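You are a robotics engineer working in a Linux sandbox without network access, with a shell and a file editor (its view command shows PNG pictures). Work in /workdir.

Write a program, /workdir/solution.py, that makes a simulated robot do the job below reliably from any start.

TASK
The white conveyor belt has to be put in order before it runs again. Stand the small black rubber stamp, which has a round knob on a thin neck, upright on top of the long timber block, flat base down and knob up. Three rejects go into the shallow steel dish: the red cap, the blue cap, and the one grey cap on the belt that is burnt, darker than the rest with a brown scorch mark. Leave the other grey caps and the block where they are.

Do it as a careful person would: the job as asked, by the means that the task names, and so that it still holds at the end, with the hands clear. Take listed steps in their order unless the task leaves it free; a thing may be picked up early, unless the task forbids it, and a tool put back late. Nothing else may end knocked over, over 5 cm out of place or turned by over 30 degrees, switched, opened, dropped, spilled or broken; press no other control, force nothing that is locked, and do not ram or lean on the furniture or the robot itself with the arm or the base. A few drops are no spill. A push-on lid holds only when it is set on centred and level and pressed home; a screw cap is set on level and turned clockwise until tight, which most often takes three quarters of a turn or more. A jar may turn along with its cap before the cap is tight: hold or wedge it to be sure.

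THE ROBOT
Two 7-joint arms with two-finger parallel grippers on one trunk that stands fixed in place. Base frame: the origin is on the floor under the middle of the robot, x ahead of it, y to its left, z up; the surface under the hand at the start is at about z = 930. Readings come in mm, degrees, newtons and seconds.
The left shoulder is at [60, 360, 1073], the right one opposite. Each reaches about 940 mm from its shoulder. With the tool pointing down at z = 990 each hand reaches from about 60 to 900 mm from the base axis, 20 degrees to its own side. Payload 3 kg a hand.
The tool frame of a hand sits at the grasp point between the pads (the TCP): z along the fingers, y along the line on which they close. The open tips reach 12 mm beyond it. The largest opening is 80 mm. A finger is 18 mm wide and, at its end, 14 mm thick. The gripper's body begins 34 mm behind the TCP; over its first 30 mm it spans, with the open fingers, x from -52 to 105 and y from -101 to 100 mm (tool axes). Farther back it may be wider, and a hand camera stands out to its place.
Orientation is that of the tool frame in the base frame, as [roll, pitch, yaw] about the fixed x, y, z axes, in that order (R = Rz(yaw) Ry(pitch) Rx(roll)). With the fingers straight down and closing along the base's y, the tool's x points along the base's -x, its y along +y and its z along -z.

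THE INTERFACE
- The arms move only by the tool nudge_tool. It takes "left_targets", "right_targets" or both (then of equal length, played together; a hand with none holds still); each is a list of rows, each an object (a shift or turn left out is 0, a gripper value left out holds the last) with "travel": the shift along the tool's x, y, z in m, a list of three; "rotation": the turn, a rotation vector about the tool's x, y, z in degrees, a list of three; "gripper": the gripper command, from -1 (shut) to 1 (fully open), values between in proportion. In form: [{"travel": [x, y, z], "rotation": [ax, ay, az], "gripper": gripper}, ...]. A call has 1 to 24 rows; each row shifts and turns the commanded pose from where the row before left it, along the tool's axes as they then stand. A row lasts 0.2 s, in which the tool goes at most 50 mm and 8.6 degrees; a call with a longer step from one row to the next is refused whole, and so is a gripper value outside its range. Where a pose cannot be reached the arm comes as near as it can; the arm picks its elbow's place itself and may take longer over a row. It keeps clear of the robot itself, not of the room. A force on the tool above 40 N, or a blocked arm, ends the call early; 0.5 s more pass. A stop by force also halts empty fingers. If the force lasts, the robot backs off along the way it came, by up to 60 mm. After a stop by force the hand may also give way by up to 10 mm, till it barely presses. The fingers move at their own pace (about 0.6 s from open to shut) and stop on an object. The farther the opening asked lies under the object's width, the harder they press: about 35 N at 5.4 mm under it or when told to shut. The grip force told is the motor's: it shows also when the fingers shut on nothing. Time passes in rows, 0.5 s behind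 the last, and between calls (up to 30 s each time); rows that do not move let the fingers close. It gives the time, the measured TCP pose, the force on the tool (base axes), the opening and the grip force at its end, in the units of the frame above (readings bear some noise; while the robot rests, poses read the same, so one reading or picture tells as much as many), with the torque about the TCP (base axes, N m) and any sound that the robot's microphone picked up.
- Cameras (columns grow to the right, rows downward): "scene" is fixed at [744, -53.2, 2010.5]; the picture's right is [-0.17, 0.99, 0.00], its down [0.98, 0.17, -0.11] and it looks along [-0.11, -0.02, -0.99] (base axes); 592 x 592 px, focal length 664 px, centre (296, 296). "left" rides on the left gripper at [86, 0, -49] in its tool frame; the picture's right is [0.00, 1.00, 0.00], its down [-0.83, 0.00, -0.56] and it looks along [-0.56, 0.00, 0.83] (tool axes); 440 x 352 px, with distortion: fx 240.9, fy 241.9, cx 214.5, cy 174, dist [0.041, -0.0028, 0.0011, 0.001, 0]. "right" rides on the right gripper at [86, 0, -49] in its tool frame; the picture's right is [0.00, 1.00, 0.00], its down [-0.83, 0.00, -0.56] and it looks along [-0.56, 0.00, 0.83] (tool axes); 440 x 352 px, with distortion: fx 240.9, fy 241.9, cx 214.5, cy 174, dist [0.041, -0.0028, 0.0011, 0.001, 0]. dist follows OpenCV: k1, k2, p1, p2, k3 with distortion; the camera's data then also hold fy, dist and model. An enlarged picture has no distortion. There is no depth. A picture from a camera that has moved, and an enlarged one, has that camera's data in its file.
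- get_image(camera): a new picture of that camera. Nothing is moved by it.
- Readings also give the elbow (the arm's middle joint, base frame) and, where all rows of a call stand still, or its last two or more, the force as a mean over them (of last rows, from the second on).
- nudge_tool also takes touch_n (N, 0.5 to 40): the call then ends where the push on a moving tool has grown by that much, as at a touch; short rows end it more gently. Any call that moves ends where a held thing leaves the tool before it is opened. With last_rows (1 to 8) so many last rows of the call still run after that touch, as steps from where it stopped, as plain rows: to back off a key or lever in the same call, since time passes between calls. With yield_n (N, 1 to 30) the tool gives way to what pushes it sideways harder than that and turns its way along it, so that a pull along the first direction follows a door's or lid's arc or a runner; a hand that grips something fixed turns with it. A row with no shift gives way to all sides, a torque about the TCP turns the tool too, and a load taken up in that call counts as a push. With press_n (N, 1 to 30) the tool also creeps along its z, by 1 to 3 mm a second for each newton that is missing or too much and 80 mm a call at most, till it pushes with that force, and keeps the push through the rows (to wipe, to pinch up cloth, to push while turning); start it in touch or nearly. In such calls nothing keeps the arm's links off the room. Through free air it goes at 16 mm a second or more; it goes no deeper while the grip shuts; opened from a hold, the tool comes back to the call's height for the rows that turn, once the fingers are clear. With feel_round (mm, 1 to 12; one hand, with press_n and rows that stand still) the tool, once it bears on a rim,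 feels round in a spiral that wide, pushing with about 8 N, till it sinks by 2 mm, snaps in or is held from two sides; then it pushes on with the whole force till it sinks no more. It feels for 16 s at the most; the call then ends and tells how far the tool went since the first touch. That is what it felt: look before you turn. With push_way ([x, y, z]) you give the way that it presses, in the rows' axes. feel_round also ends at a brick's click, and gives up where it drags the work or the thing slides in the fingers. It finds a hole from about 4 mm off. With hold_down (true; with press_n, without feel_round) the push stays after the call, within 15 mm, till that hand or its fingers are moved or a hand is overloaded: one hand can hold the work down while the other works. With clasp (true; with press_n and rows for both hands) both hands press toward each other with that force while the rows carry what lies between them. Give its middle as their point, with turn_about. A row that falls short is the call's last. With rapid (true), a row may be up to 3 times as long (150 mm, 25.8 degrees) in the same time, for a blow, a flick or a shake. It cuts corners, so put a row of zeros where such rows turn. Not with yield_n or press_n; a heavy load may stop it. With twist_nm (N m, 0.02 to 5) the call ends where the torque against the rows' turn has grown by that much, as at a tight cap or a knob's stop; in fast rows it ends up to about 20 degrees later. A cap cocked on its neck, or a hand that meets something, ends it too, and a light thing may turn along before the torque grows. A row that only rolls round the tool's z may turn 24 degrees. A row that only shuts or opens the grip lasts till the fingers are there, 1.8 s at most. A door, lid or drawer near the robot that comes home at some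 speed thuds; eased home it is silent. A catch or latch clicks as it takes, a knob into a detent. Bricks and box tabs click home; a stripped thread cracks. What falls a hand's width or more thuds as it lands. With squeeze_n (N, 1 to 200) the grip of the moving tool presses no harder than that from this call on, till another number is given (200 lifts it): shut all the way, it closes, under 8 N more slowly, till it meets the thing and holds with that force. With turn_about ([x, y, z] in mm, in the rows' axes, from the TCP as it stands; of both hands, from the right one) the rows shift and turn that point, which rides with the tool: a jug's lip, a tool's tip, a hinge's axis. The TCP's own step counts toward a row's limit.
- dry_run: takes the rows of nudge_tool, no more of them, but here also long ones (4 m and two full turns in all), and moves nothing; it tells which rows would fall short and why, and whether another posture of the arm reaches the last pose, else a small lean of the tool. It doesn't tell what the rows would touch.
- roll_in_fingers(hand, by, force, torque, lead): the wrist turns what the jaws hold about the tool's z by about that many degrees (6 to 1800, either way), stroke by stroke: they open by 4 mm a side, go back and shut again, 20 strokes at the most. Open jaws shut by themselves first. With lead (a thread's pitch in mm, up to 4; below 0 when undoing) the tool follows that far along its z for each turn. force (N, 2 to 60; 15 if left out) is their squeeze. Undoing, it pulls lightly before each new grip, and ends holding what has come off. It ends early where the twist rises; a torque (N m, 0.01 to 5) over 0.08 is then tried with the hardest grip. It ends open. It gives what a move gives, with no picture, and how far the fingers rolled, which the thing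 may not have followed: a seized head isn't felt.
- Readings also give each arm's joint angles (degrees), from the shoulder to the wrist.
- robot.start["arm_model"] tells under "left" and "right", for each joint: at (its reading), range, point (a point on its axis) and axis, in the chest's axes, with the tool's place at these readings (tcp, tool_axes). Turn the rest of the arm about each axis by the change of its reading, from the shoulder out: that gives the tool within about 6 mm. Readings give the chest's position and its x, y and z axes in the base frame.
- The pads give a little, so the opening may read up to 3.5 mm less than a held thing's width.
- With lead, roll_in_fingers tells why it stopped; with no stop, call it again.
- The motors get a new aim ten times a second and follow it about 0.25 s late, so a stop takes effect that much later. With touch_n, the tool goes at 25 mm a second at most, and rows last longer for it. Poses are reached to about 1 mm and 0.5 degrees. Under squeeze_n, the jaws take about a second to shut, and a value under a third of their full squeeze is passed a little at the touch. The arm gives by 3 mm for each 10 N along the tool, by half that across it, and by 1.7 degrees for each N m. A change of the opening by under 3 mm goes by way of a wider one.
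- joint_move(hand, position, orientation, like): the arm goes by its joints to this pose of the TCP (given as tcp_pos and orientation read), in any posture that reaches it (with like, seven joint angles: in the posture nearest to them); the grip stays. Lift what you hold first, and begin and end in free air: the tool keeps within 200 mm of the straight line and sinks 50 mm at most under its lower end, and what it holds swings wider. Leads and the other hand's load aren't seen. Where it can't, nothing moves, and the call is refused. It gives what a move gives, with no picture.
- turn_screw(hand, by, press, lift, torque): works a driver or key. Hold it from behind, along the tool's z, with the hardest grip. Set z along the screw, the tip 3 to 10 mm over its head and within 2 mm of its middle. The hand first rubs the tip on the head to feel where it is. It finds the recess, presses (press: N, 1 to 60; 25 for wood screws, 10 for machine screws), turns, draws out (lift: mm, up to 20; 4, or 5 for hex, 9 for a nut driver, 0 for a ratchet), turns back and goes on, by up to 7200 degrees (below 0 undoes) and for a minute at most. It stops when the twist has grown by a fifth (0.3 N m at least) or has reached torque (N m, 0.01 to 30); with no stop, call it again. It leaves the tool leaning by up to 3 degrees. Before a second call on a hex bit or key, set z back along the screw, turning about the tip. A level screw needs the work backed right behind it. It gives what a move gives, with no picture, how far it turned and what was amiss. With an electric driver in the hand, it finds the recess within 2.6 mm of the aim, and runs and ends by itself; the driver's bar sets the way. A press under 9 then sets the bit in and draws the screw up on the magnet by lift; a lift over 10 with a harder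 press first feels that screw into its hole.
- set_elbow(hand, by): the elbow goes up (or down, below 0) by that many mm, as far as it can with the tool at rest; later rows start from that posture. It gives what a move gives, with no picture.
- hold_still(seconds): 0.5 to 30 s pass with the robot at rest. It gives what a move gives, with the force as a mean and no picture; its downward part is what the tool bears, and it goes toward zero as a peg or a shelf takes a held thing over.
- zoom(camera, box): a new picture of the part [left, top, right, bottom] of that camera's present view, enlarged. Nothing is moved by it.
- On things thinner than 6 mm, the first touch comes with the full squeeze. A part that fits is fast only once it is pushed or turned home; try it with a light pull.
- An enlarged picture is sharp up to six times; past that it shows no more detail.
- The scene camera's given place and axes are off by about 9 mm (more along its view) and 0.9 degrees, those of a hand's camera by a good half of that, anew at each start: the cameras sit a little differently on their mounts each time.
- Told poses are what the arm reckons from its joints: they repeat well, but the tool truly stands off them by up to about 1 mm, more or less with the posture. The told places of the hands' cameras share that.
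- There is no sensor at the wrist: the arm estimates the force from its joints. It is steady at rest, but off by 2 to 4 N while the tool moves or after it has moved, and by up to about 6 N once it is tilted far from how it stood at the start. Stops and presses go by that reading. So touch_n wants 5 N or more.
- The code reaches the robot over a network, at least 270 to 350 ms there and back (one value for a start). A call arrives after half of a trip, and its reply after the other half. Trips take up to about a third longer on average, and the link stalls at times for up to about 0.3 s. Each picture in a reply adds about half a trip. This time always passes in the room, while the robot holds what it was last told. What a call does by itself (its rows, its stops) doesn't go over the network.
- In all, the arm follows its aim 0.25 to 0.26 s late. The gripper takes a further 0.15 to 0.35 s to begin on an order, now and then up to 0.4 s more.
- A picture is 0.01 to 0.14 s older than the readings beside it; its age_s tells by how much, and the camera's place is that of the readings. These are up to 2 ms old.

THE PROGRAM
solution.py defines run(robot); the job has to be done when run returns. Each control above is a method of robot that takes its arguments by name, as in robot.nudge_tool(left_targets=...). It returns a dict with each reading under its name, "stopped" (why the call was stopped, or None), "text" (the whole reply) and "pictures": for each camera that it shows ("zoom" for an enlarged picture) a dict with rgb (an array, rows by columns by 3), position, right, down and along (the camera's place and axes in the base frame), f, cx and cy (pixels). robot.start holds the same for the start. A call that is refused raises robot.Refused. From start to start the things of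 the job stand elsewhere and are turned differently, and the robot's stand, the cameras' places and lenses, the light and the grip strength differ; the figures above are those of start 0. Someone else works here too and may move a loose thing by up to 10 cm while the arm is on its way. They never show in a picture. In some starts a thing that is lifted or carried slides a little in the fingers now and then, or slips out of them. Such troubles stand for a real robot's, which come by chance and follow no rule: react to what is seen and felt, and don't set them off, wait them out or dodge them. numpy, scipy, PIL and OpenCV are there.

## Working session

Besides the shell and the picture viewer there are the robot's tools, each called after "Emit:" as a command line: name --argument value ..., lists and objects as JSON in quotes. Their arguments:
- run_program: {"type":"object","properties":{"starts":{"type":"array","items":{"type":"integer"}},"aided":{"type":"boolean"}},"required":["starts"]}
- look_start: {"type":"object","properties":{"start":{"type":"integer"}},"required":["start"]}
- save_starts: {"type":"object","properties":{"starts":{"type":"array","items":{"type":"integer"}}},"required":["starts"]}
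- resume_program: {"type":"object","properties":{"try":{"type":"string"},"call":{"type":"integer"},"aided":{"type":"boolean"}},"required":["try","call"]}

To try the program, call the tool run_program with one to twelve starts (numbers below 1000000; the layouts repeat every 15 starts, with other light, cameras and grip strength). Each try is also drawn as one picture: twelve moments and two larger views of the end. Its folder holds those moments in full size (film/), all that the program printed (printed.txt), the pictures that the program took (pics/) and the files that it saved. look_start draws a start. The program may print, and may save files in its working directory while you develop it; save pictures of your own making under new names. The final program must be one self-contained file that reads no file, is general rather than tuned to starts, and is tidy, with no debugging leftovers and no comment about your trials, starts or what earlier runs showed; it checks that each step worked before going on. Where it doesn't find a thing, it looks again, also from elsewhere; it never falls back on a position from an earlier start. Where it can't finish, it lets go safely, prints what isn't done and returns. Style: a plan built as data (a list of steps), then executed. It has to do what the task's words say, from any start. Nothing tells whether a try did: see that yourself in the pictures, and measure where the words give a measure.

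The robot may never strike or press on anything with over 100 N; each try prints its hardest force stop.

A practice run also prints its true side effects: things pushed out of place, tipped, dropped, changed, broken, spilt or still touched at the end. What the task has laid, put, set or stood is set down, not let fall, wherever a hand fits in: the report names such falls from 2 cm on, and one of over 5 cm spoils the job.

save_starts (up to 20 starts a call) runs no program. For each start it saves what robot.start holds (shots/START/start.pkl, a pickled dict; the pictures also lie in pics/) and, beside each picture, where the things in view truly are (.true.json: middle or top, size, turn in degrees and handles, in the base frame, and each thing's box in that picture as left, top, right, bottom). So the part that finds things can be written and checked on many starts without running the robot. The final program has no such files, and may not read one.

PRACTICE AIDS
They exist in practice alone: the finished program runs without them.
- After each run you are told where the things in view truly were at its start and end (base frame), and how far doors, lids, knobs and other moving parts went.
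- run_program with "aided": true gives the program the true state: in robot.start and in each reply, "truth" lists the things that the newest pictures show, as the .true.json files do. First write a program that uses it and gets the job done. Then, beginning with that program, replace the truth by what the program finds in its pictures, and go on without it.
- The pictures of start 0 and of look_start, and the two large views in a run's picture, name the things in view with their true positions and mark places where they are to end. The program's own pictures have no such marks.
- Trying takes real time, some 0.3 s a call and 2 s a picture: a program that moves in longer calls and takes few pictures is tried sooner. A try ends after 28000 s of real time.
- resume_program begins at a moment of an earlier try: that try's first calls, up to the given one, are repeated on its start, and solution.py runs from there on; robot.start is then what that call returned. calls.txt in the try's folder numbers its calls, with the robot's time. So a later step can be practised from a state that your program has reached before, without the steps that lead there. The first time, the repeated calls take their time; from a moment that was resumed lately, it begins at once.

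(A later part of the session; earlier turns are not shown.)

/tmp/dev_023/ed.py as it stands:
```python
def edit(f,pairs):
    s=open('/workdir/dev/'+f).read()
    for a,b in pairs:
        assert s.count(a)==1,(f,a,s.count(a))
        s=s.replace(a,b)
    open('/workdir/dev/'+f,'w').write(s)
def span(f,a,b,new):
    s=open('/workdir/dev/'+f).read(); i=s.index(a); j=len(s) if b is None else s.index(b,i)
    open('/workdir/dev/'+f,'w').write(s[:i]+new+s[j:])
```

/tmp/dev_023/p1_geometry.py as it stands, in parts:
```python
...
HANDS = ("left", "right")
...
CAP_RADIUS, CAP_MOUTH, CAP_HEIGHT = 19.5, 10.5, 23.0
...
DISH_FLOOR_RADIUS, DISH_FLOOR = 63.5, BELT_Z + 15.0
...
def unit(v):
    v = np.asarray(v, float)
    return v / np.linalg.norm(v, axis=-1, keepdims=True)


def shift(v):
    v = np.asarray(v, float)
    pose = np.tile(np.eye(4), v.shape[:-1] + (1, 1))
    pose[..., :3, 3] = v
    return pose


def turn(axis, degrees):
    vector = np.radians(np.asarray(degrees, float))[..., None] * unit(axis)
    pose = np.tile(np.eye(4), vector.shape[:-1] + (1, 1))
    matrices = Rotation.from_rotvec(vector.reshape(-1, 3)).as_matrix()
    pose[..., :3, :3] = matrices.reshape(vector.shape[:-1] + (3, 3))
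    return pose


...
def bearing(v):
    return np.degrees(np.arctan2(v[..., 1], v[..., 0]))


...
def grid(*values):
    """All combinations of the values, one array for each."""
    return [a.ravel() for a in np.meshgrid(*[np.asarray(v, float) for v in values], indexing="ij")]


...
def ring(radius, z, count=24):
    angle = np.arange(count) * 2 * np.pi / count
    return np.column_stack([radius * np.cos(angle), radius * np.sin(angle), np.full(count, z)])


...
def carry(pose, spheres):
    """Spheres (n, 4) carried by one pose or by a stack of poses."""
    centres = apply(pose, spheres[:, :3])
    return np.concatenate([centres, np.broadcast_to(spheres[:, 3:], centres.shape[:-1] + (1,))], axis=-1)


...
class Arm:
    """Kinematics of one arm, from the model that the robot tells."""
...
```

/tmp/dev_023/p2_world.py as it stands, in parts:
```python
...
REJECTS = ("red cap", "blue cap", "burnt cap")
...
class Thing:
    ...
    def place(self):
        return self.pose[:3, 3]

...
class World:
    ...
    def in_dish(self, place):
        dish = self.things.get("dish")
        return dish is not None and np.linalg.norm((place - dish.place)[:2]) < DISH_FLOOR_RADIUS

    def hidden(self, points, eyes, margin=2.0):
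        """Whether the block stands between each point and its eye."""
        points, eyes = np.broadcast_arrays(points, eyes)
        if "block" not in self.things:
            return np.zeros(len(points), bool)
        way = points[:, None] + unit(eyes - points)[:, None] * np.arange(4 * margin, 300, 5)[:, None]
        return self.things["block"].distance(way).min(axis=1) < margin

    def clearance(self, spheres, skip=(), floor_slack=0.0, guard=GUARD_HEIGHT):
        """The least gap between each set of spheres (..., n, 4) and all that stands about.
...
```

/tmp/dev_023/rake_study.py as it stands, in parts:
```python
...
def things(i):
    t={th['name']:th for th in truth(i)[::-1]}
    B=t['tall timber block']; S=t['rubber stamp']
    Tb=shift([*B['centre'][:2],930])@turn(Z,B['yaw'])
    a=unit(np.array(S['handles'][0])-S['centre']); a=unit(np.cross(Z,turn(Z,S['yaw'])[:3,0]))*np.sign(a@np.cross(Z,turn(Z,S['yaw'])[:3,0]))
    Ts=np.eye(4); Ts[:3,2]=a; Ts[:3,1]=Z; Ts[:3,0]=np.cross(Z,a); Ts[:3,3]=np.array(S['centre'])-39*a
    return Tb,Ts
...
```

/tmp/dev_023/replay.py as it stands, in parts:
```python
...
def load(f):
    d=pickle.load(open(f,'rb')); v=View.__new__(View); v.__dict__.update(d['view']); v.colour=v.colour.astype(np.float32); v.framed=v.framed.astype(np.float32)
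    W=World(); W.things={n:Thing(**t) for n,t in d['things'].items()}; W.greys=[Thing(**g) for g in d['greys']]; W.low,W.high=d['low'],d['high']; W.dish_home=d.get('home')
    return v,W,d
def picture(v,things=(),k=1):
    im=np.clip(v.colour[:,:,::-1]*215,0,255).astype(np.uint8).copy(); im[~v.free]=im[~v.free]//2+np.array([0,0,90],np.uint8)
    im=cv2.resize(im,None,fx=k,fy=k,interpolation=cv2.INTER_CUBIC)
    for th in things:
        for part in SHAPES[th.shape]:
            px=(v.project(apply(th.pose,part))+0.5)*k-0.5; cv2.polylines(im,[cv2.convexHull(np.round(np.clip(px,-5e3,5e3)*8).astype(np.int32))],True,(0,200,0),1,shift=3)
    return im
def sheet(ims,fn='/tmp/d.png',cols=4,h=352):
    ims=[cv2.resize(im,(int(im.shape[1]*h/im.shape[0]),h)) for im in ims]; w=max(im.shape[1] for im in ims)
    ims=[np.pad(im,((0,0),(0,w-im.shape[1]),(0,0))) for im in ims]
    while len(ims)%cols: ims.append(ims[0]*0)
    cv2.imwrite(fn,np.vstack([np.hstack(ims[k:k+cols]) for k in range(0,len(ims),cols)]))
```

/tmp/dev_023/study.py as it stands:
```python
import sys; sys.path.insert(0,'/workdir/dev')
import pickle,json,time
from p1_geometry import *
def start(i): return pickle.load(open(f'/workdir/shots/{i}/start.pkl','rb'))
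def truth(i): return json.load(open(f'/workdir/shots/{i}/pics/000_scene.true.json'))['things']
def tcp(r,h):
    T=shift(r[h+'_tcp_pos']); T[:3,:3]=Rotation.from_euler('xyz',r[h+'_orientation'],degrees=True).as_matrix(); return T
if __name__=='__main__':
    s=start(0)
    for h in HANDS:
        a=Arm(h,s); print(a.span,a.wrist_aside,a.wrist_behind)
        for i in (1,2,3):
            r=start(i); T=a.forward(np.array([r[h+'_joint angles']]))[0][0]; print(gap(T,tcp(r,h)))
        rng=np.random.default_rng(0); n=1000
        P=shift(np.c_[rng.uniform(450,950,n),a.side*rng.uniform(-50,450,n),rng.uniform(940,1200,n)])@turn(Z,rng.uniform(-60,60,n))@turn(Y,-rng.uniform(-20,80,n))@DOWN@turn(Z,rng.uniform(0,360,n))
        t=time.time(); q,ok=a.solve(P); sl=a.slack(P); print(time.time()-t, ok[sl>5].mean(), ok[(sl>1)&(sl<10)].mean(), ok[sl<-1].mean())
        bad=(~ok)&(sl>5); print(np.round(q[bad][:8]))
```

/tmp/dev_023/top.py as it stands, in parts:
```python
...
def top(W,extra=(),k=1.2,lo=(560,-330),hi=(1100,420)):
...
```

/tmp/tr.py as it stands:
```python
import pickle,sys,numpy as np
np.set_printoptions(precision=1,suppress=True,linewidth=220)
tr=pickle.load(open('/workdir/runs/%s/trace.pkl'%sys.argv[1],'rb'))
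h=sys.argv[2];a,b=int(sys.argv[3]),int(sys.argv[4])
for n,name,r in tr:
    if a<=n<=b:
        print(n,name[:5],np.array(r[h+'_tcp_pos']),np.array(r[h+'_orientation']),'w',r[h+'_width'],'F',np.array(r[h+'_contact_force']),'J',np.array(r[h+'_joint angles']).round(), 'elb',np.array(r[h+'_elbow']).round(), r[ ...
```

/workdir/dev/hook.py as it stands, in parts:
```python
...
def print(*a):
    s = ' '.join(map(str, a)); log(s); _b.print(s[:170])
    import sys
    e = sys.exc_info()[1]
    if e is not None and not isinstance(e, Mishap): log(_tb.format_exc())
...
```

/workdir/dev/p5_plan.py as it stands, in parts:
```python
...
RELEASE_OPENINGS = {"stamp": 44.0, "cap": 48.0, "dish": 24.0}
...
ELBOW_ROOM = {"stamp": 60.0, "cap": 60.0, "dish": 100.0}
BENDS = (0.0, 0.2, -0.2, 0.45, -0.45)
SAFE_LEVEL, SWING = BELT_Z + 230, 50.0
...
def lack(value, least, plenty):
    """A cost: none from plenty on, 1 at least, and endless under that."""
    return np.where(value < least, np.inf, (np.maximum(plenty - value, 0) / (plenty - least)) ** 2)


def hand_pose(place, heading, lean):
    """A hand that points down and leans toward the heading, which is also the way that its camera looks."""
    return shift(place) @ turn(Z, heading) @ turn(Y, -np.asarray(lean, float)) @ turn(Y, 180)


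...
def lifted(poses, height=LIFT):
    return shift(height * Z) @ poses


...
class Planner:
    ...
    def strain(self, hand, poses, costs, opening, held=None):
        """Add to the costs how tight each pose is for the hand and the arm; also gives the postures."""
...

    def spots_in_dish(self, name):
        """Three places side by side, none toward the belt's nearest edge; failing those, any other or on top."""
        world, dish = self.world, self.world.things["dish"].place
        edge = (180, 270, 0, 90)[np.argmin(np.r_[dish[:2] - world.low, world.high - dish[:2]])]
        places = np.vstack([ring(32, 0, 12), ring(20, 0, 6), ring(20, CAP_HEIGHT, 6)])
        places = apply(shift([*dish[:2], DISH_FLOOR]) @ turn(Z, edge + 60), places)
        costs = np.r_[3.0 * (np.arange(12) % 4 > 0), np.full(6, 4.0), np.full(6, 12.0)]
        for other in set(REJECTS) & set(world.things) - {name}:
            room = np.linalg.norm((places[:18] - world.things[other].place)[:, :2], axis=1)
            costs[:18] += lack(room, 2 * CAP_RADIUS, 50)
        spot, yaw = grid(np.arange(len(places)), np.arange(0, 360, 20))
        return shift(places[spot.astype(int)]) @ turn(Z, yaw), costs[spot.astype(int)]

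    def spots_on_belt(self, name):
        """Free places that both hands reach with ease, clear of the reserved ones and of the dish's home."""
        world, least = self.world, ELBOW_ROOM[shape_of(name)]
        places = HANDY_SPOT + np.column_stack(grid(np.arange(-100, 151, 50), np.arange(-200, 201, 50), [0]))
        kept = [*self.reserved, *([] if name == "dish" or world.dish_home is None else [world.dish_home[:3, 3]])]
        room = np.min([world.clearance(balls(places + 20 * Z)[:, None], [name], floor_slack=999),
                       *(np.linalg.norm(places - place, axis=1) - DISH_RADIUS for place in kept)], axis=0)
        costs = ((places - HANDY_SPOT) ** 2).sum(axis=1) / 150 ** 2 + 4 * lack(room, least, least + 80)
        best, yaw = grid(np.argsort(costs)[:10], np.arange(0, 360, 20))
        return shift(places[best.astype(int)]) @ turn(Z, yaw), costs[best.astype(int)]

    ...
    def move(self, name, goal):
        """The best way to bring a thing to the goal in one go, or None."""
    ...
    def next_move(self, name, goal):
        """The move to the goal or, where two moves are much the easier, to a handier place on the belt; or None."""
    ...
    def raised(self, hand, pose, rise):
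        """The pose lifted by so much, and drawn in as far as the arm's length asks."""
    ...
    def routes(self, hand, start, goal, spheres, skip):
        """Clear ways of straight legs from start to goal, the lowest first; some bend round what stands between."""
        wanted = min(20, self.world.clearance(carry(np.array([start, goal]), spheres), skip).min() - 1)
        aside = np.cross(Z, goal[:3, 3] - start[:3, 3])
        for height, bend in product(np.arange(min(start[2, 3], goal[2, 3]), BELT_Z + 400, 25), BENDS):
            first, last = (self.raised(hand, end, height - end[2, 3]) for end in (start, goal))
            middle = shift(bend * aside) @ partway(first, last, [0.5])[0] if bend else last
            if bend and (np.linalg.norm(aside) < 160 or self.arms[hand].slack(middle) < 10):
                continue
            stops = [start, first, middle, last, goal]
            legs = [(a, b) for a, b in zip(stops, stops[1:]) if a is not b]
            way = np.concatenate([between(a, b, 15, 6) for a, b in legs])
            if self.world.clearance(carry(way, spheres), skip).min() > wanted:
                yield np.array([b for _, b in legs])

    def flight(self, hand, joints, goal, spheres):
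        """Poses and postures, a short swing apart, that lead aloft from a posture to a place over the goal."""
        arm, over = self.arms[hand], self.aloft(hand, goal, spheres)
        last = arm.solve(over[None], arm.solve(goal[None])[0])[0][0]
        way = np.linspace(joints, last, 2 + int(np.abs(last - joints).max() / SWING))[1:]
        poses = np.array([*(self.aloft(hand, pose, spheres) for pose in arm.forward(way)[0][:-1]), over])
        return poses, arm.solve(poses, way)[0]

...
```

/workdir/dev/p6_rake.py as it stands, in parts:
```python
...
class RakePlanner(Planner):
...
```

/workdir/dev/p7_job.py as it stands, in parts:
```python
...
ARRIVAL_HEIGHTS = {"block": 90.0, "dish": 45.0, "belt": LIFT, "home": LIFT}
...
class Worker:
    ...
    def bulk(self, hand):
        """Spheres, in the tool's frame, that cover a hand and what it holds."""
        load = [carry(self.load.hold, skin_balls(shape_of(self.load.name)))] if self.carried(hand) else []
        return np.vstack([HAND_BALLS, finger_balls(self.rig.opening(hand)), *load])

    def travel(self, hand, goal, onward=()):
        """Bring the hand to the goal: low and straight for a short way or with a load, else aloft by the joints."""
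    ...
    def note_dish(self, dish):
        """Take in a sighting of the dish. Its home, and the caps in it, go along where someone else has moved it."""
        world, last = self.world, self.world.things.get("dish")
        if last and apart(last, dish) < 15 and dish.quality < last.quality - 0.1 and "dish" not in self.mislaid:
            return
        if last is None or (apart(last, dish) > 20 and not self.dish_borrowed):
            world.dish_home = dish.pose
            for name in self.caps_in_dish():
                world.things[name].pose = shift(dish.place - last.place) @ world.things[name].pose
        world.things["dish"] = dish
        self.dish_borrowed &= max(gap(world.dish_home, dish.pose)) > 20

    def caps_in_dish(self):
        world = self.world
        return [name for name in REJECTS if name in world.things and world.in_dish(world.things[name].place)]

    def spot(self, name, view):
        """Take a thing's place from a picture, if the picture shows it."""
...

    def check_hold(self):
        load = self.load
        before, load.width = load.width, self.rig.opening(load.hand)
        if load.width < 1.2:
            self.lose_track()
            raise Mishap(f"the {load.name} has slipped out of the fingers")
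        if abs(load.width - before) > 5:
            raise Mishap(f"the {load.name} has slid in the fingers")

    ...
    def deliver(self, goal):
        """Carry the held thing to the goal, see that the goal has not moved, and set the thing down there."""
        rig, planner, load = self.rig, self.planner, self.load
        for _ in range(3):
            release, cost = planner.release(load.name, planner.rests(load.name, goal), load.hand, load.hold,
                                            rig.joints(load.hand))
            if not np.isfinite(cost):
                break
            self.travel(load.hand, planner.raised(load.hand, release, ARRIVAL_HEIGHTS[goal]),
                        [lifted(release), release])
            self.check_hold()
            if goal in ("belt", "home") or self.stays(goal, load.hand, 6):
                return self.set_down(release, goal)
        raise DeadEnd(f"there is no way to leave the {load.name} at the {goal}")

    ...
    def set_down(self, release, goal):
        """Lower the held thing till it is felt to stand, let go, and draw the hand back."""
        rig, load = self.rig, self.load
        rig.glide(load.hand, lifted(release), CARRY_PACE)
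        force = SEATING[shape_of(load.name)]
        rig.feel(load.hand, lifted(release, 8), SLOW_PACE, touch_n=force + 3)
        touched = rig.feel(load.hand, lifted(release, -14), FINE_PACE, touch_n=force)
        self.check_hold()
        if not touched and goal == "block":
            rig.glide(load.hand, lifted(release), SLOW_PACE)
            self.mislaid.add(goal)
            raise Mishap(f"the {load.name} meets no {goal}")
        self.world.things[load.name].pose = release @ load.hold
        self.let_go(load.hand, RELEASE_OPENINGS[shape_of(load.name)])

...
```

View /workdir/runs/024_start106/film.png

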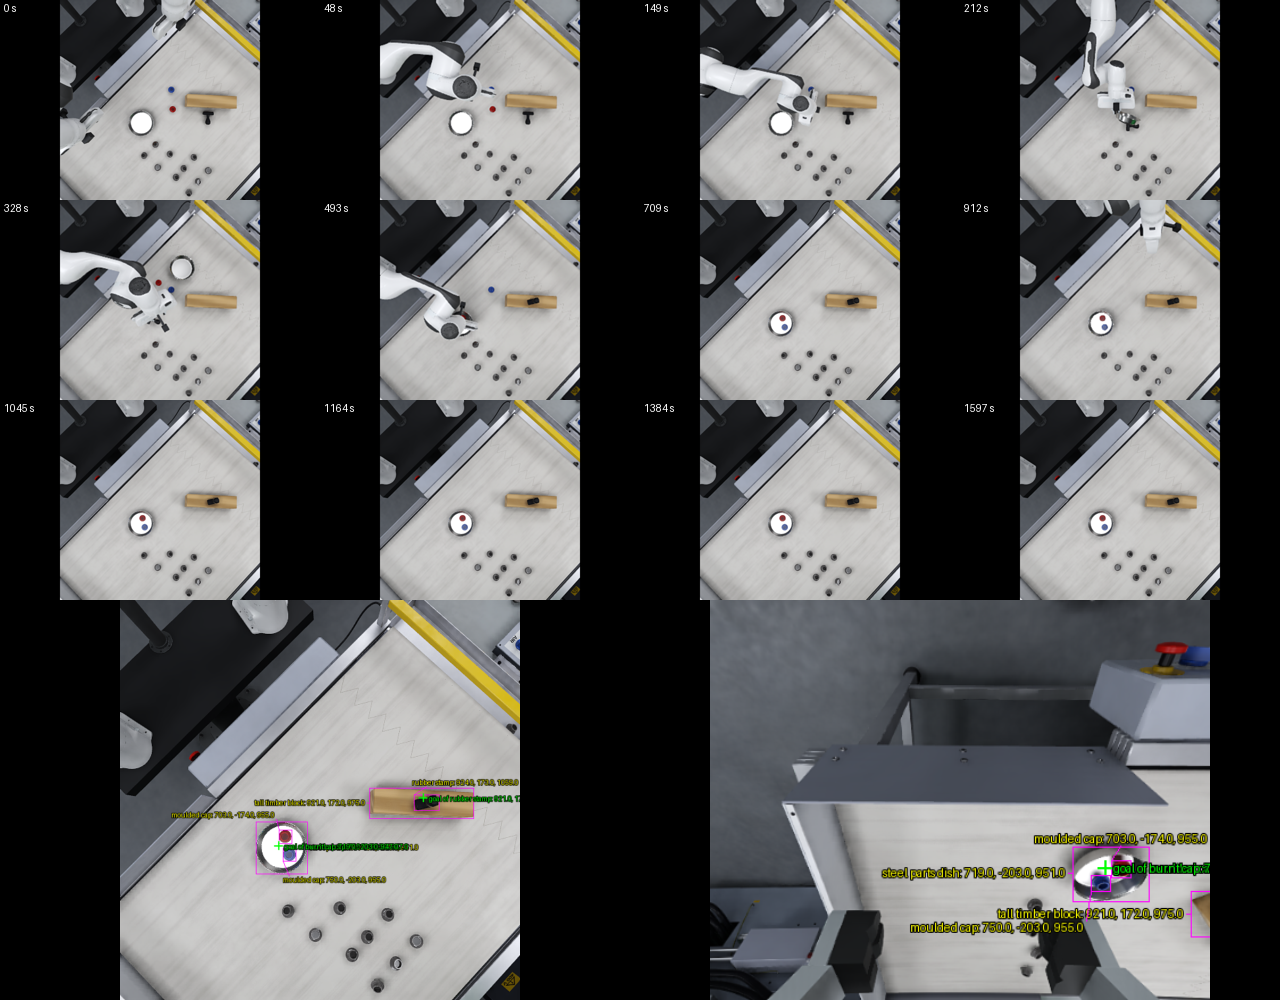

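```bash
cd /workdir/dev; ./py /tmp/tr.py 024_start106 right 256 276 | cut -c1-95,150-230; ./py /tmp/tr.py 024_start106 right 313 325 | cut -c1-95,150-230; cat > /tmp/a.py <<'E'
from replay import *
ims=[]
for f in ['024_start106/view255','024_start106/view264','024_start106/view308','024_start106/view315','024_start118/view052','024_start118/view065','024_start118/view234','024_start118/view250']:
    v,W,d=load('/workdir/runs/%s.pkl'%f)
    ims.append(picture(v,[W.things['dish'],W.things['burnt cap']])); print(f,W.low,W.high)
sheet(ims,h=300)
E
./py /tmp/a.py; ./py /tmp/tr.py 024_start118 left 50 58 | cut -c1-95
```

```text
256 nudge [ 861.2 -230.6  975.4] [-180.   -13.8  -10.2] w 53.6 F [-1.3 -0.8  0.9] J [   9.   49.] None
257 nudge [ 868.2 -231.8  945.5] [-180.   -13.7  -10.2] w 53.6 F [-0.9  0.1  2.1] J [   9.   52.] None
258 nudge [ 868.2 -231.9  945. ] [-180.   -13.8  -10.2] w 37.7 F [-1.1  0.4  1.7] J [   9.   52.] None
259 nudge [ 868.6 -232.3  976.5] [179.8 -14.1  -9.8] w 37.7 F [-1.4 -0.1  0.2] J [   9.   51.  None
261 nudge [ 868.4 -232.3 1026.2] [179.8 -14.   -9.8] w 37.7 F [-0.8 -0.4  0. ] J [   9.   49.  None
262 nudge [ 704.5 -230.1 1026.3] [-179.9  -14.  -110.1] w 37.7 F [0.5 0.2 0.3] J [ 29.  27. -17
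263 nudge [ 704.2 -231.1 1006.4] [-179.9  -14.  -110. ] w 37.7 F [-1.4  0.1 -1.2] J [ 30.  28. 
265 nudge [ 704.8 -230.6  991.4] [-179.9  -14.  -110. ] w 27.8 F [-1.   0.1  0.5] J [ 30.  29. 
266 nudge [ 705.1 -230.5  991.6] [ 180.  -14. -110.] w 3.3 F [-2.  -0.1  0.4] J [ 30.  29. -19.in row 3 (right hand): the force on the tool changed by as much as was asked; the
267 nudge [ 705.1 -230.6  991.6] [-179.9  -14.  -110. ] w 3.3 F [-0.8 -0.1  0.3] J [ 30.  29. -ed in row 3 (right hand): the force on the tool changed by as much as was asked; 
269 nudge [ 705.  -230.7 1026.1] [ 180.  -14. -110.] w 3.3 F [-0.2 -0.6 -0.4] J [ 30.  27. -19.
270 nudge [ 620.5   49.4 1026.9] [ 179.8  -13.8 -110. ] w 3.3 F [-1.2  0.7  0.8] J [ 46.  38. -
271 nudge [619.4  50.7 977.4] [-179.8  -13.9 -110.1] w 3.3 F [-2.5  0.5  2.9] J [ 46.  39. -11.
272 nudge [619.5  50.7 977.4] [-179.8  -14.  -110.1] w 3.3 F [-0.8  0.2  2.1] J [ 46.  40. -11.in row 3 (right hand): the force on the tool changed by as much as was asked; the
273 nudge [619.5  50.8 977.4] [-179.8  -13.9 -110.1] w 3.3 F [-0.8  0.6  0.9] J [ 46.  39. -11.in row 3 (right hand): the force on the tool changed by as much as was asked; the
274 nudge [619.5  50.8 977.4] [-179.8  -13.9 -110.1] w 47.7 F [-1.2  0.7  0.2] J [ 46.  39. -11
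275 nudge [ 621.5   58.  1006.5] [-179.8  -13.9 -110.1] w 47.7 F [-0.8  0.2 -0.3] J [ 46.  40. 
276 nudge [ 625.6   66.  1045.5] [-179.8  -13.9 -110.1] w 47.7 F [-0.7 -0.5  0.5] J [ 45.  42. 
313 joint [ 624.9   37.8 1172.2] [-180.    -6.9  179.9] w 53.6 F [-0.8 -0.2  1.3] J [32. 33.  3
314 nudge [ 650.6   53.2 1015.7] [179.9  -7.  180. ] w 53.6 F [-1.5  0.4  0. ] J [32. 39.  3. 6
316 nudge [646.7  57.  975.8] [179.9  -7.  179.9] w 53.6 F [-0.6 -0.1  0.9] J [32. 40.  3. 72. 
317 nudge [644.   55.8 944.5] [179.9  -7.  179.9] w 53.6 F [-0.6  0.1  1.7] J [32. 41.  3. 76. 
318 nudge [643.9  55.6 944.7] [-179.8   -7.2 -179.7] w 36.3 F [-0.6 -0.8  0.6] J [32. 41.  3. 7
319 nudge [643.2  56.4 975.3] [-179.8   -7.2  179.8] w 36.3 F [-1.7  0.3 -1. ] J [32. 40.  3. 7
321 nudge [ 643.3   56.4 1025.8] [180.   -6.9 179.8] w 36.3 F [-0.4 -0.4  0. ] J [32. 38.  3. 6
322 nudge [ 657.8   -7.1 1025.1] [-179.9   -6.8 -167.3] w 0.0 F [-0.4 -0.3  0.9] J [27. 33.  4.ow 4 (right hand): the held thing left the tool; the commanded pose is now the me
323 nudge [ 656.6   -4.3 1024.9] [ 179.9   -6.9 -167.2] w 20.0 F [-1.7 -0.5  1.6] J [27. 33.  4
324 nudge [ 659.9   -3.5 1054.8] [ 179.9   -6.8 -167.2] w 20.0 F [-1.6 -0.1  1. ] J [27. 33.  4
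325 nudge [ 665.1   -2.7 1094.6] [ 179.9   -6.8 -167.2] w 20.0 F [-0.9  0.4 -0.5] J [27. 34.  4
024_start106/view255 [ 476. -769.] [1397.  584.]
024_start106/view264 [ 476. -769.] [1397.  584.]
024_start106/view308 [ 476. -769.] [1397.  584.]
024_start106/view315 [ 476. -769.] [1397.  584.]
024_start118/view052 [ 377. -664.] [1502.  704.]
024_start118/view065 [ 377. -664.] [1502.  704.]
024_start118/view234 [ 377. -664.] [1502.  704.]
024_start118/view250 [ 377. -664.] [1502.  704.]
50 joint [ 575.6  -83.8 1181.2] [-162.5  -12.1  151.5] w 29.5 F [-0.3  0.8  2.1] J [ 30.  34.  
51 nudge [ 587.1  -92.4 1094. ] [-162.5  -11.9  151.9] w 29.5 F [-1.2 -1.2  1.9] J [31. 34.  7.
53 nudge [ 552.9 -111.9  991.8] [-162.9  -12.1  151.5] w 29.5 F [-0.6  0.9  2. ] J [34. 33.  6.
54 nudge [ 542.7 -116.5  962.7] [-162.6  -11.8  151.9] w 29.5 F [-1.9  0.7  2.1] J [35. 34.  6.
55 nudge [ 542.7 -116.4  962.7] [-162.6  -11.8  151.9] w 0.0 F [-1.8  1.9  2.2] J [35. 34.  6. 
56 nudge [ 542.7 -116.4  962.7] [-162.6  -11.8  151.9] w 19.9 F [-1.6  1.4  1.9] J [35. 34.  6.
57 nudge [ 551.9 -111.1  990.4] [-162.6  -11.8  152. ] w 19.9 F [-1.8 -0.3  1.8] J [34. 33.  6.
58 nudge [ 564.4 -104.5 1028.4] [-162.7  -11.8  152. ] w 19.9 F [-0.4  1.4  1.5] J [33. 32.  6.
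```

View /tmp/d.png

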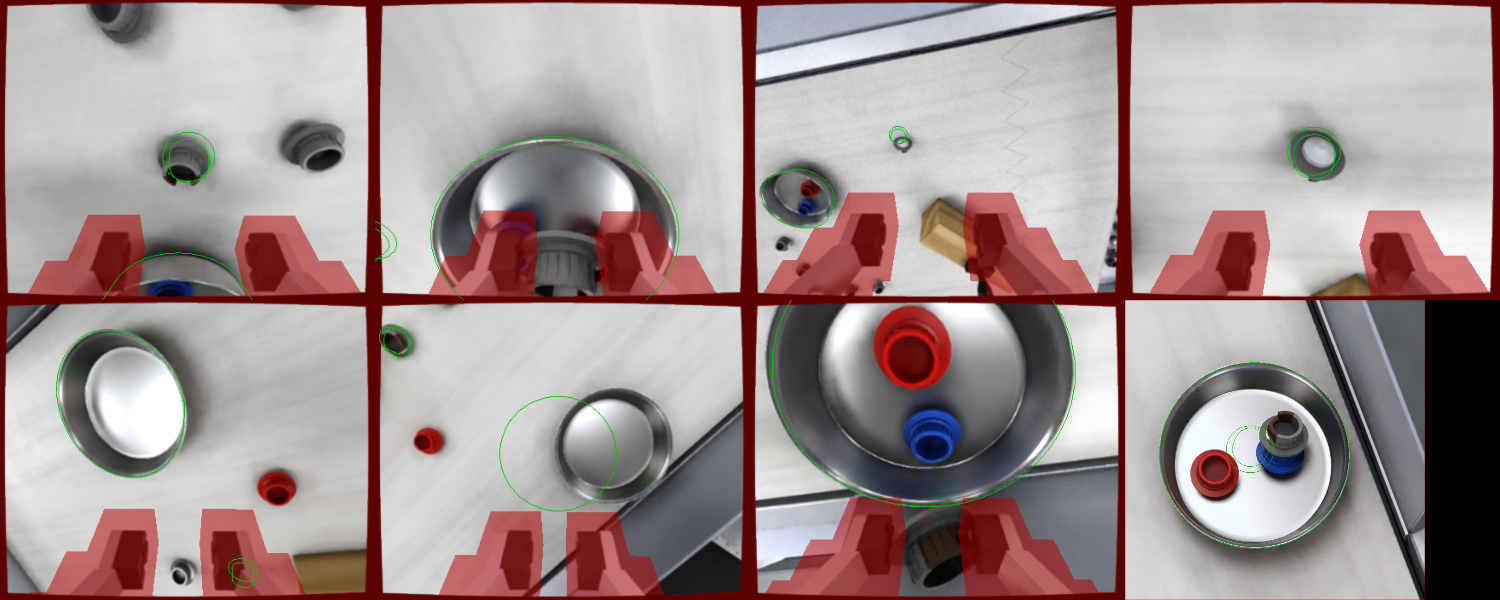

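```bash
cd /workdir/dev; cat psim.py; ./py - <<'E'
from ed import *
span('p5_plan.py','    def spots_in_dish(self, name):','    def spots_on_belt(self, name):','''    def access(self, name, places):
        """How hard it is, at best, to set a cap down at each of the places."""
        spot, heading, lean = grid(np.arange(len(places)), np.arange(0, 360, 30), [-28, 0, 28])
        poses = hand_pose(places[spot.astype(int)] + 15 * Z, heading, lean)
        costs = [self.strain(hand, poses, (lean / 30) ** 2, RELEASE_OPENINGS["cap"], name)[0] for hand in HANDS]
        return np.min(costs, axis=0).reshape(len(places), -1).min(axis=1)

    def spots_in_dish(self, name):
        """Free places in the dish, best those that leave handy ones for the caps to come; failing all, on top."""
        world, middle = self.world, np.r_[self.world.things["dish"].place[:2], DISH_FLOOR]
        places = middle + np.vstack([ring(33, 0, 12), ring(20, 0, 6)])
        others = [world.things[other].place for other in world.caps_in_dish() if other != name]
        costs = crowding(places, np.reshape(others, (-1, 3))).sum(axis=1)
        to_come = len(REJECTS) - 1 - len(others)
        if to_come:
            later = outlook(costs + self.access(name, places), crowding(places, places), to_come).clip(max=99)
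            costs += (later - later.min()).clip(max=8)
        places, costs = np.vstack([places, middle + ring(20, CAP_HEIGHT, 6)]), np.r_[costs, np.full(6, 12.0)]
        spot, yaw = grid(np.arange(len(places)), np.arange(0, 360, 20))
        return shift(places[spot.astype(int)]) @ turn(Z, yaw), costs[spot.astype(int)]

''')
edit('p5_plan.py',[
('''def hand_pose(''','''def crowding(places, others):
    """For each place and each other one, the cost of having caps at both."""
    return lack(np.linalg.norm((places[:, None] - others)[..., :2], axis=2), 2 * CAP_RADIUS, 52)


def outlook(costs, pair_costs, count):
    """For each place, the least cost at which so many more can be chosen along with it."""
    if count == 0:
        return np.zeros(len(costs))
    return np.array([(left + outlook(left, pair_costs, count - 1)).min() for left in costs + pair_costs])


def hand_pose('''),
("wanted = min(20, self","wanted = min(WAY_ROOM, self"),
("BELT_Z + 400, 25), BENDS)","BELT_Z + 400, 15), BENDS)"),
("BENDS = (0.0, 0.2, -0.2, 0.45, -0.45)","WAY_ROOM, BENDS = 16.0, (0.0, 0.2, -0.2, 0.45, -0.45)"),
('''    def flight(self''','''    def doorstep(self, start, goal, spheres, skip):
        """The last clear pose, at the start's height, on the way to a goal; None where that is hardly any farther."""
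        way = (goal[:3, 3] - start[:3, 3]) * [1, 1, 0]
        shares = np.arange(np.linalg.norm(way), 60, -10) / np.linalg.norm(way)
        poses = shift(start[:3, 3] + np.outer(shares, way) - goal[:3, 3]) @ goal
        return next((pose for pose in poses if self.world.clearance(carry(pose, spheres), skip) > WAY_ROOM), None)

    def flight(self'''),
])
edit('p2_world.py',[('''    def hidden(self''','''    def caps_in_dish(self):
        return [name for name in REJECTS if name in self.things and self.in_dish(self.things[name].place)]

    def hidden(self''')])
s=open('p7_job.py').read()
s=s.replace('''    def caps_in_dish(self):
        world = self.world
        return [name for name in REJECTS if name in world.things and world.in_dish(world.things[name].place)]

''','').replace('self.caps_in_dish()','world.caps_in_dish()')
open('p7_job.py','w').write(s)
E
grep -n "caps_in_dish" p*.py
```

```text
from top import *
RAYS = np.exp(2j * np.pi * np.arange(24) / 24)
DISCS = np.array([(x, z, r) for x, z, r in [(-28, 3, 3), (28, 3, 3), (-28, 17, 3), (28, 17, 3), (-21, 10, 10), (-10, 10, 10), (0, 10, 10), (10, 10, 10), (21, 10, 10), (0, 48, 5), (0, 63, 12)]], float)
RINGS = np.array([(0, 45), (5.5, 55.5), (11, 66), (26, 70), (42, 75)])
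def blade(tilt, height, cut):
    """support of the part under cut; frame: dish origin, real axis along the horizontal part of the dish's axis"""
    s, c = np.sin(np.radians(tilt))[:, None], np.cos(np.radians(tilt))[:, None]
    z, r = RINGS.T
    lows = z * c - r * s
    room = cut - height[:, None] - (lows - lows.min(axis=1, keepdims=True))
    half = np.arccos(np.clip(1 - room / (r * s + 1e-6), -1, 1))
    phi = half[..., None] * np.linspace(-1, 1, 9)
    pts = (z * s)[..., None] + r[:, None] * (np.cos(phi) * c[..., None] + 1j * np.sin(phi))
    sup = (pts[..., None] * RAYS.conj()).real.max(axis=2)
    return np.where(room[..., None] >= 0, sup, -999).max(axis=1)
def push(discs, radii, centre, support, ways, mu, gyr, steps=80, it=2):
    each = np.arange(len(ways)); step = ways / steps; cone = np.arctan(mu); way = ways / np.abs(ways)
    for _ in range(steps):
        discs, centre = discs - step[:, None], centre - step
        for _ in range(it):
            d = (discs[..., None] * RAYS.conj()).real - support[:, None]
            gaps = d.max(axis=2) - radii; j = gaps.argmin(axis=1); depth = np.maximum(-gaps[each, j], 0)
            n = RAYS[d[each, j].argmax(axis=1)]
            arm = 1j * (discs[each, j] - radii[j] * n - centre) / gyr
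            f = way - arm * (arm.conj() * way).real / (1 + np.abs(arm) ** 2)
            f = n * np.exp(1j * np.clip(np.angle(f / n), -cone, cone))
            spin = (arm.conj() * f).real
            size = depth / np.maximum(((f + arm * spin) / n).real, 0.4)
            moved = centre + size * f
            discs, centre = moved[:, None] + (discs - centre[:, None]) * np.exp(1j * size * spin / gyr)[:, None], moved
    return discs + ways[:, None]
if __name__ == '__main__':
    S = [s for s in pickle.load(open('/tmp/strokes.pkl', 'rb')) if s['W'].things['stamp'].rest == 'lying' and s['name'] not in ('_start95/102', '_start85/200')]
    D = np.array([s['a'] @ s['hold'] for s in S]); tilt = np.degrees(np.arccos(D[:, 2, 2])); fr = planar(D[:, :3, 2]); fr /= np.abs(fr); o = planar(D[:, :3, 3])
    low = np.array([apply(d, SHAPES['dish'][0])[:, 2].min() - 930 for d in D])
    P3 = np.c_[DISCS[:, 0], 0 * DISCS[:, 0], DISCS[:, 1]]
    B = np.array([planar(apply(s['W'].things['stamp'].pose, P3)) for s in S]); A = np.array([planar(apply(s['after'], P3)) for s in S])
    ways = np.array([planar((s['b'] - s['a'])[:3, 3]) for s in S])
    def sim(mu, gyr, cz, cut, dz, du, kr=12, **k):
        rad = DISCS[:, 2].copy(); rad[-1] = kr
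        b = (B - o[:, None]) / fr[:, None] + du; c = b[:, 6] + (b[:, -1] - b[:, 6]) * (cz - 10) / 53
        return (push(b, rad, c, blade(tilt, low + dz, cut), ways / fr, mu, gyr, **k) - du) * fr[:, None] + o[:, None]
    def err(R): return np.minimum(np.abs(R - A)[:, 6], np.abs(R - A)[:, 6]) * 0.5 + 0.5 * np.minimum(np.abs(R - A)[:, -1], np.abs(R - A)[:, -1])
    res = []
    for p in product([0.4, 0.6, 0.8, 1.2], [30, 38, 48], [10, 15, 20], [26, 30, 34], [0], [0, 3], [9, 13]):
        e = err(sim(*p)); res.append((np.mean(np.minimum(e, 80)), np.median(e), p))
    res.sort()
    for r in res[:8]: print('%.1f %.1f' % r[:2], r[2])
    for k in range(7): print([(v, round(float(np.mean([r[0] for r in res if r[2][k] == v])), 1)) for v in sorted({r[2][k] for r in res})])
    R = sim(*res[0][2]); print(np.round(err(R)))
    print(np.round(np.abs(A - B)[:, 6])); print(np.round(np.abs(R - B)[:, 6]))
p2_world.py:102:    def caps_in_dish(self):
p5_plan.py:171:        others = [world.things[other].place for other in world.caps_in_dish() if other != name]
p7_job.py:179:            for name in world.caps_in_dish():
p7_job.py:385:        if world.caps_in_dish():
```

```bash
cd /workdir/dev; ./py - <<'E'
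from ed import *
span('p5_plan.py','    def doorstep(self','    def flight(self','''    def doorstep(self, start, goal, spheres, skip):
        """A clear pose, still at the start's height, from which it is only a hop to a far goal; or None."""
        way = (goal[:3, 3] - start[:3, 3]) * [1, 1, 0]
        if np.linalg.norm(way) < HOP + 60:
            return None
        pose = shift(start[:3, 3] + way - HOP * unit(way) - goal[:3, 3]) @ goal
        return pose if self.world.clearance(carry(pose, spheres), skip) > WAY_ROOM else None

''')
edit('p5_plan.py',[("WAY_ROOM, BENDS = 16.0, (","WAY_ROOM, HOP, BENDS = 16.0, 170.0, (")])
edit('p7_job.py',[
('''    def check_hold(self):
''','''    def check_hold(self, may_slide=False):
'''),
("        if abs(load.width - before) > 5:","        if abs(load.width - before) > 5 and not may_slide:"),
('''            self.travel(load.hand, planner.raised(load.hand, release, ARRIVAL_HEIGHTS[goal]),
                        [lifted(release), release])
            self.check_hold()
''','''            hover = planner.raised(load.hand, release, ARRIVAL_HEIGHTS[goal])
            doorstep = planner.doorstep(rig.pose(load.hand), hover, self.bulk(load.hand), [load.name])
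            if goal == "dish" and doorstep is not None:
                self.travel(load.hand, doorstep, [hover])
                self.check_hold()
            self.travel(load.hand, hover, [lifted(release), release])
            self.check_hold(may_slide=goal == "dish")
'''),
('''touch_n=force)
        self.check_hold()''','''touch_n=force)
        self.check_hold(may_slide=goal != "block")'''),
])
E
cat > dtest.py <<'E'
from top import *
from study import start
def sim(W,arms):
    P=RakePlanner(arms,W); out=[]; t=time.time()
    for n in REJECTS:
        m=P.next_move(n,'dish')
        if m and m.goal=='belt':
            W.things[n].pose=m.rest; out.append('relay'); m=P.move(n,'dish')
        if not m: out.append('NONE'); continue
        W.things[n].pose=m.rest; W.things[n].floor=DISH_FLOOR
        d=m.rest[:3,3]-W.things['dish'].place
        out.append('%s %.1f r%.0f a%.0f z%.0f'%(m.hand[0],m.cost,np.hypot(*d[:2]),bearing(d),d[2]))
    return out,'%.0fs'%(time.time()-t)
for spec in sys.argv[1:]:
    run,i,n=spec.split(':')[:3]; i=int(i)
    f=sorted(f for f in glob.glob(f'/workdir/runs/{run}_start{i}/view???.pkl') if int(f[-7:-4])>=int(n))[0]
    W=load(f)[1]; W.things.pop('stamp')
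    if spec.count(':')>2: W.things['dish'].pose=shift([*map(float,spec.split(':')[3].split(',')),0])@W.things['dish'].pose
    print(spec,W.things['dish'].place[:2],W.low,*sim(W,{h:Arm(h,start(i%15)) for h in HANDS}),flush=True)
E
export OMP_NUM_THREADS=1; (./py dtest.py 024:118:170 024:107:52 024:105:52 024:108:52 024:109:52 024:111:52 024:112:52 024:107:52:-10,-60 > /tmp/o1 2>&1 &  ./py dtest.py 024:91:52 024:110:52 024:115:52 024:118:52 019:38:52 019:44:52 024:105:52:-15,40 > /tmp/o2 2>&1; wait); cat /tmp/o1 /tmp/o2
```

```text
024:118:170 [ 469.7 -237. ] [ 377. -664.] ['r 1.4 r33 a-60 z26', 'l 1.1 r20 a-180 z26', 'r 2.3 r33 a30 z26'] 4s
024:107:52 [ 501.4 -457.4] [ 425. -805.] ['r 7.6 r33 a60 z26', 'r 3.6 r20 a180 z26', 'r 2.2 r33 a-30 z26'] 5s
024:105:52 [ 471.4 -367.9] [ 326. -817.] ['r 1.0 r33 a30 z26', 'r 1.9 r33 a-90 z26', 'r 1.1 r33 a150 z26'] 3s
024:108:52 [ 509.8 -338.6] [ 326. -814.] ['r 0.7 r20 a180 z26', 'r 1.2 r33 a60 z26', 'r 1.0 r33 a-60 z26'] 3s
024:109:52 [ 626.6 -444. ] [ 476. -757.] ['r 2.4 r20 a-60 z26', 'relay', 'r 1.3 r33 a150 z26', 'r 3.9 r33 a60 z26'] 4s
024:111:52 [ 760.2 -486.9] [ 527. -811.] ['r 0.7 r20 a60 z26', 'relay', 'r 1.7 r33 a-60 z26', 'r 5.8 r33 a180 z26'] 3s
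024:112:52 [ 682.7 -364.5] [  476. -1000.] ['r 0.8 r20 a0 z26', 'r 2.2 r33 a-150 z26', 'r 3.9 r33 a120 z26'] 4s
024:107:52:-10,-60 [ 491.4 -517.4] [ 425. -805.] ['r 9.6 r20 a0 z26', 'r 5.0 r20 a-180 z26', 'r 12.9 r20 a0 z49'] 5s
024:91:52 [ 718.9 -201.3] [  476. -1000.] ['r 1.3 r20 a0 z26', 'r 1.5 r33 a120 z26', 'r 3.4 r33 a-120 z26'] 3s
024:110:52 [ 597.6 -371.8] [  425. -1000.] ['r 0.7 r20 a60 z26', 'r 1.2 r33 a-90 z26', 'r 2.6 r33 a180 z26'] 3s
024:115:52 [ 619.9 -223.6] [ 425. -760.] ['r 0.7 r20 a-0 z26', 'l 2.3 r33 a120 z26', 'r 1.3 r33 a-120 z26'] 3s
024:118:52 [ 513.4 -180.6] [ 377. -664.] ['l 0.7 r20 a0 z26', 'l 1.1 r33 a120 z26', 'r 2.4 r33 a-120 z26'] 4s
019:38:52 [ 717.1 -339.5] [ 476. -766.] ['r 0.7 r20 a180 z26', 'relay', 'r 1.1 r33 a-30 z26', 'r 3.9 r33 a60 z26'] 4s
019:44:52 [ 763.1 -270.5] [ 524. -763.] ['r 1.3 r20 a-120 z26', 'relay', 'r 1.1 r33 a120 z26', 'r 5.1 r33 a0 z26'] 4s
024:105:52:-15,40 [ 456.4 -327.9] [ 326. -817.] ['r 1.1 r20 a-120 z26', 'r 1.5 r33 a0 z26', 'r 1.4 r33 a120 z26'] 3s
```

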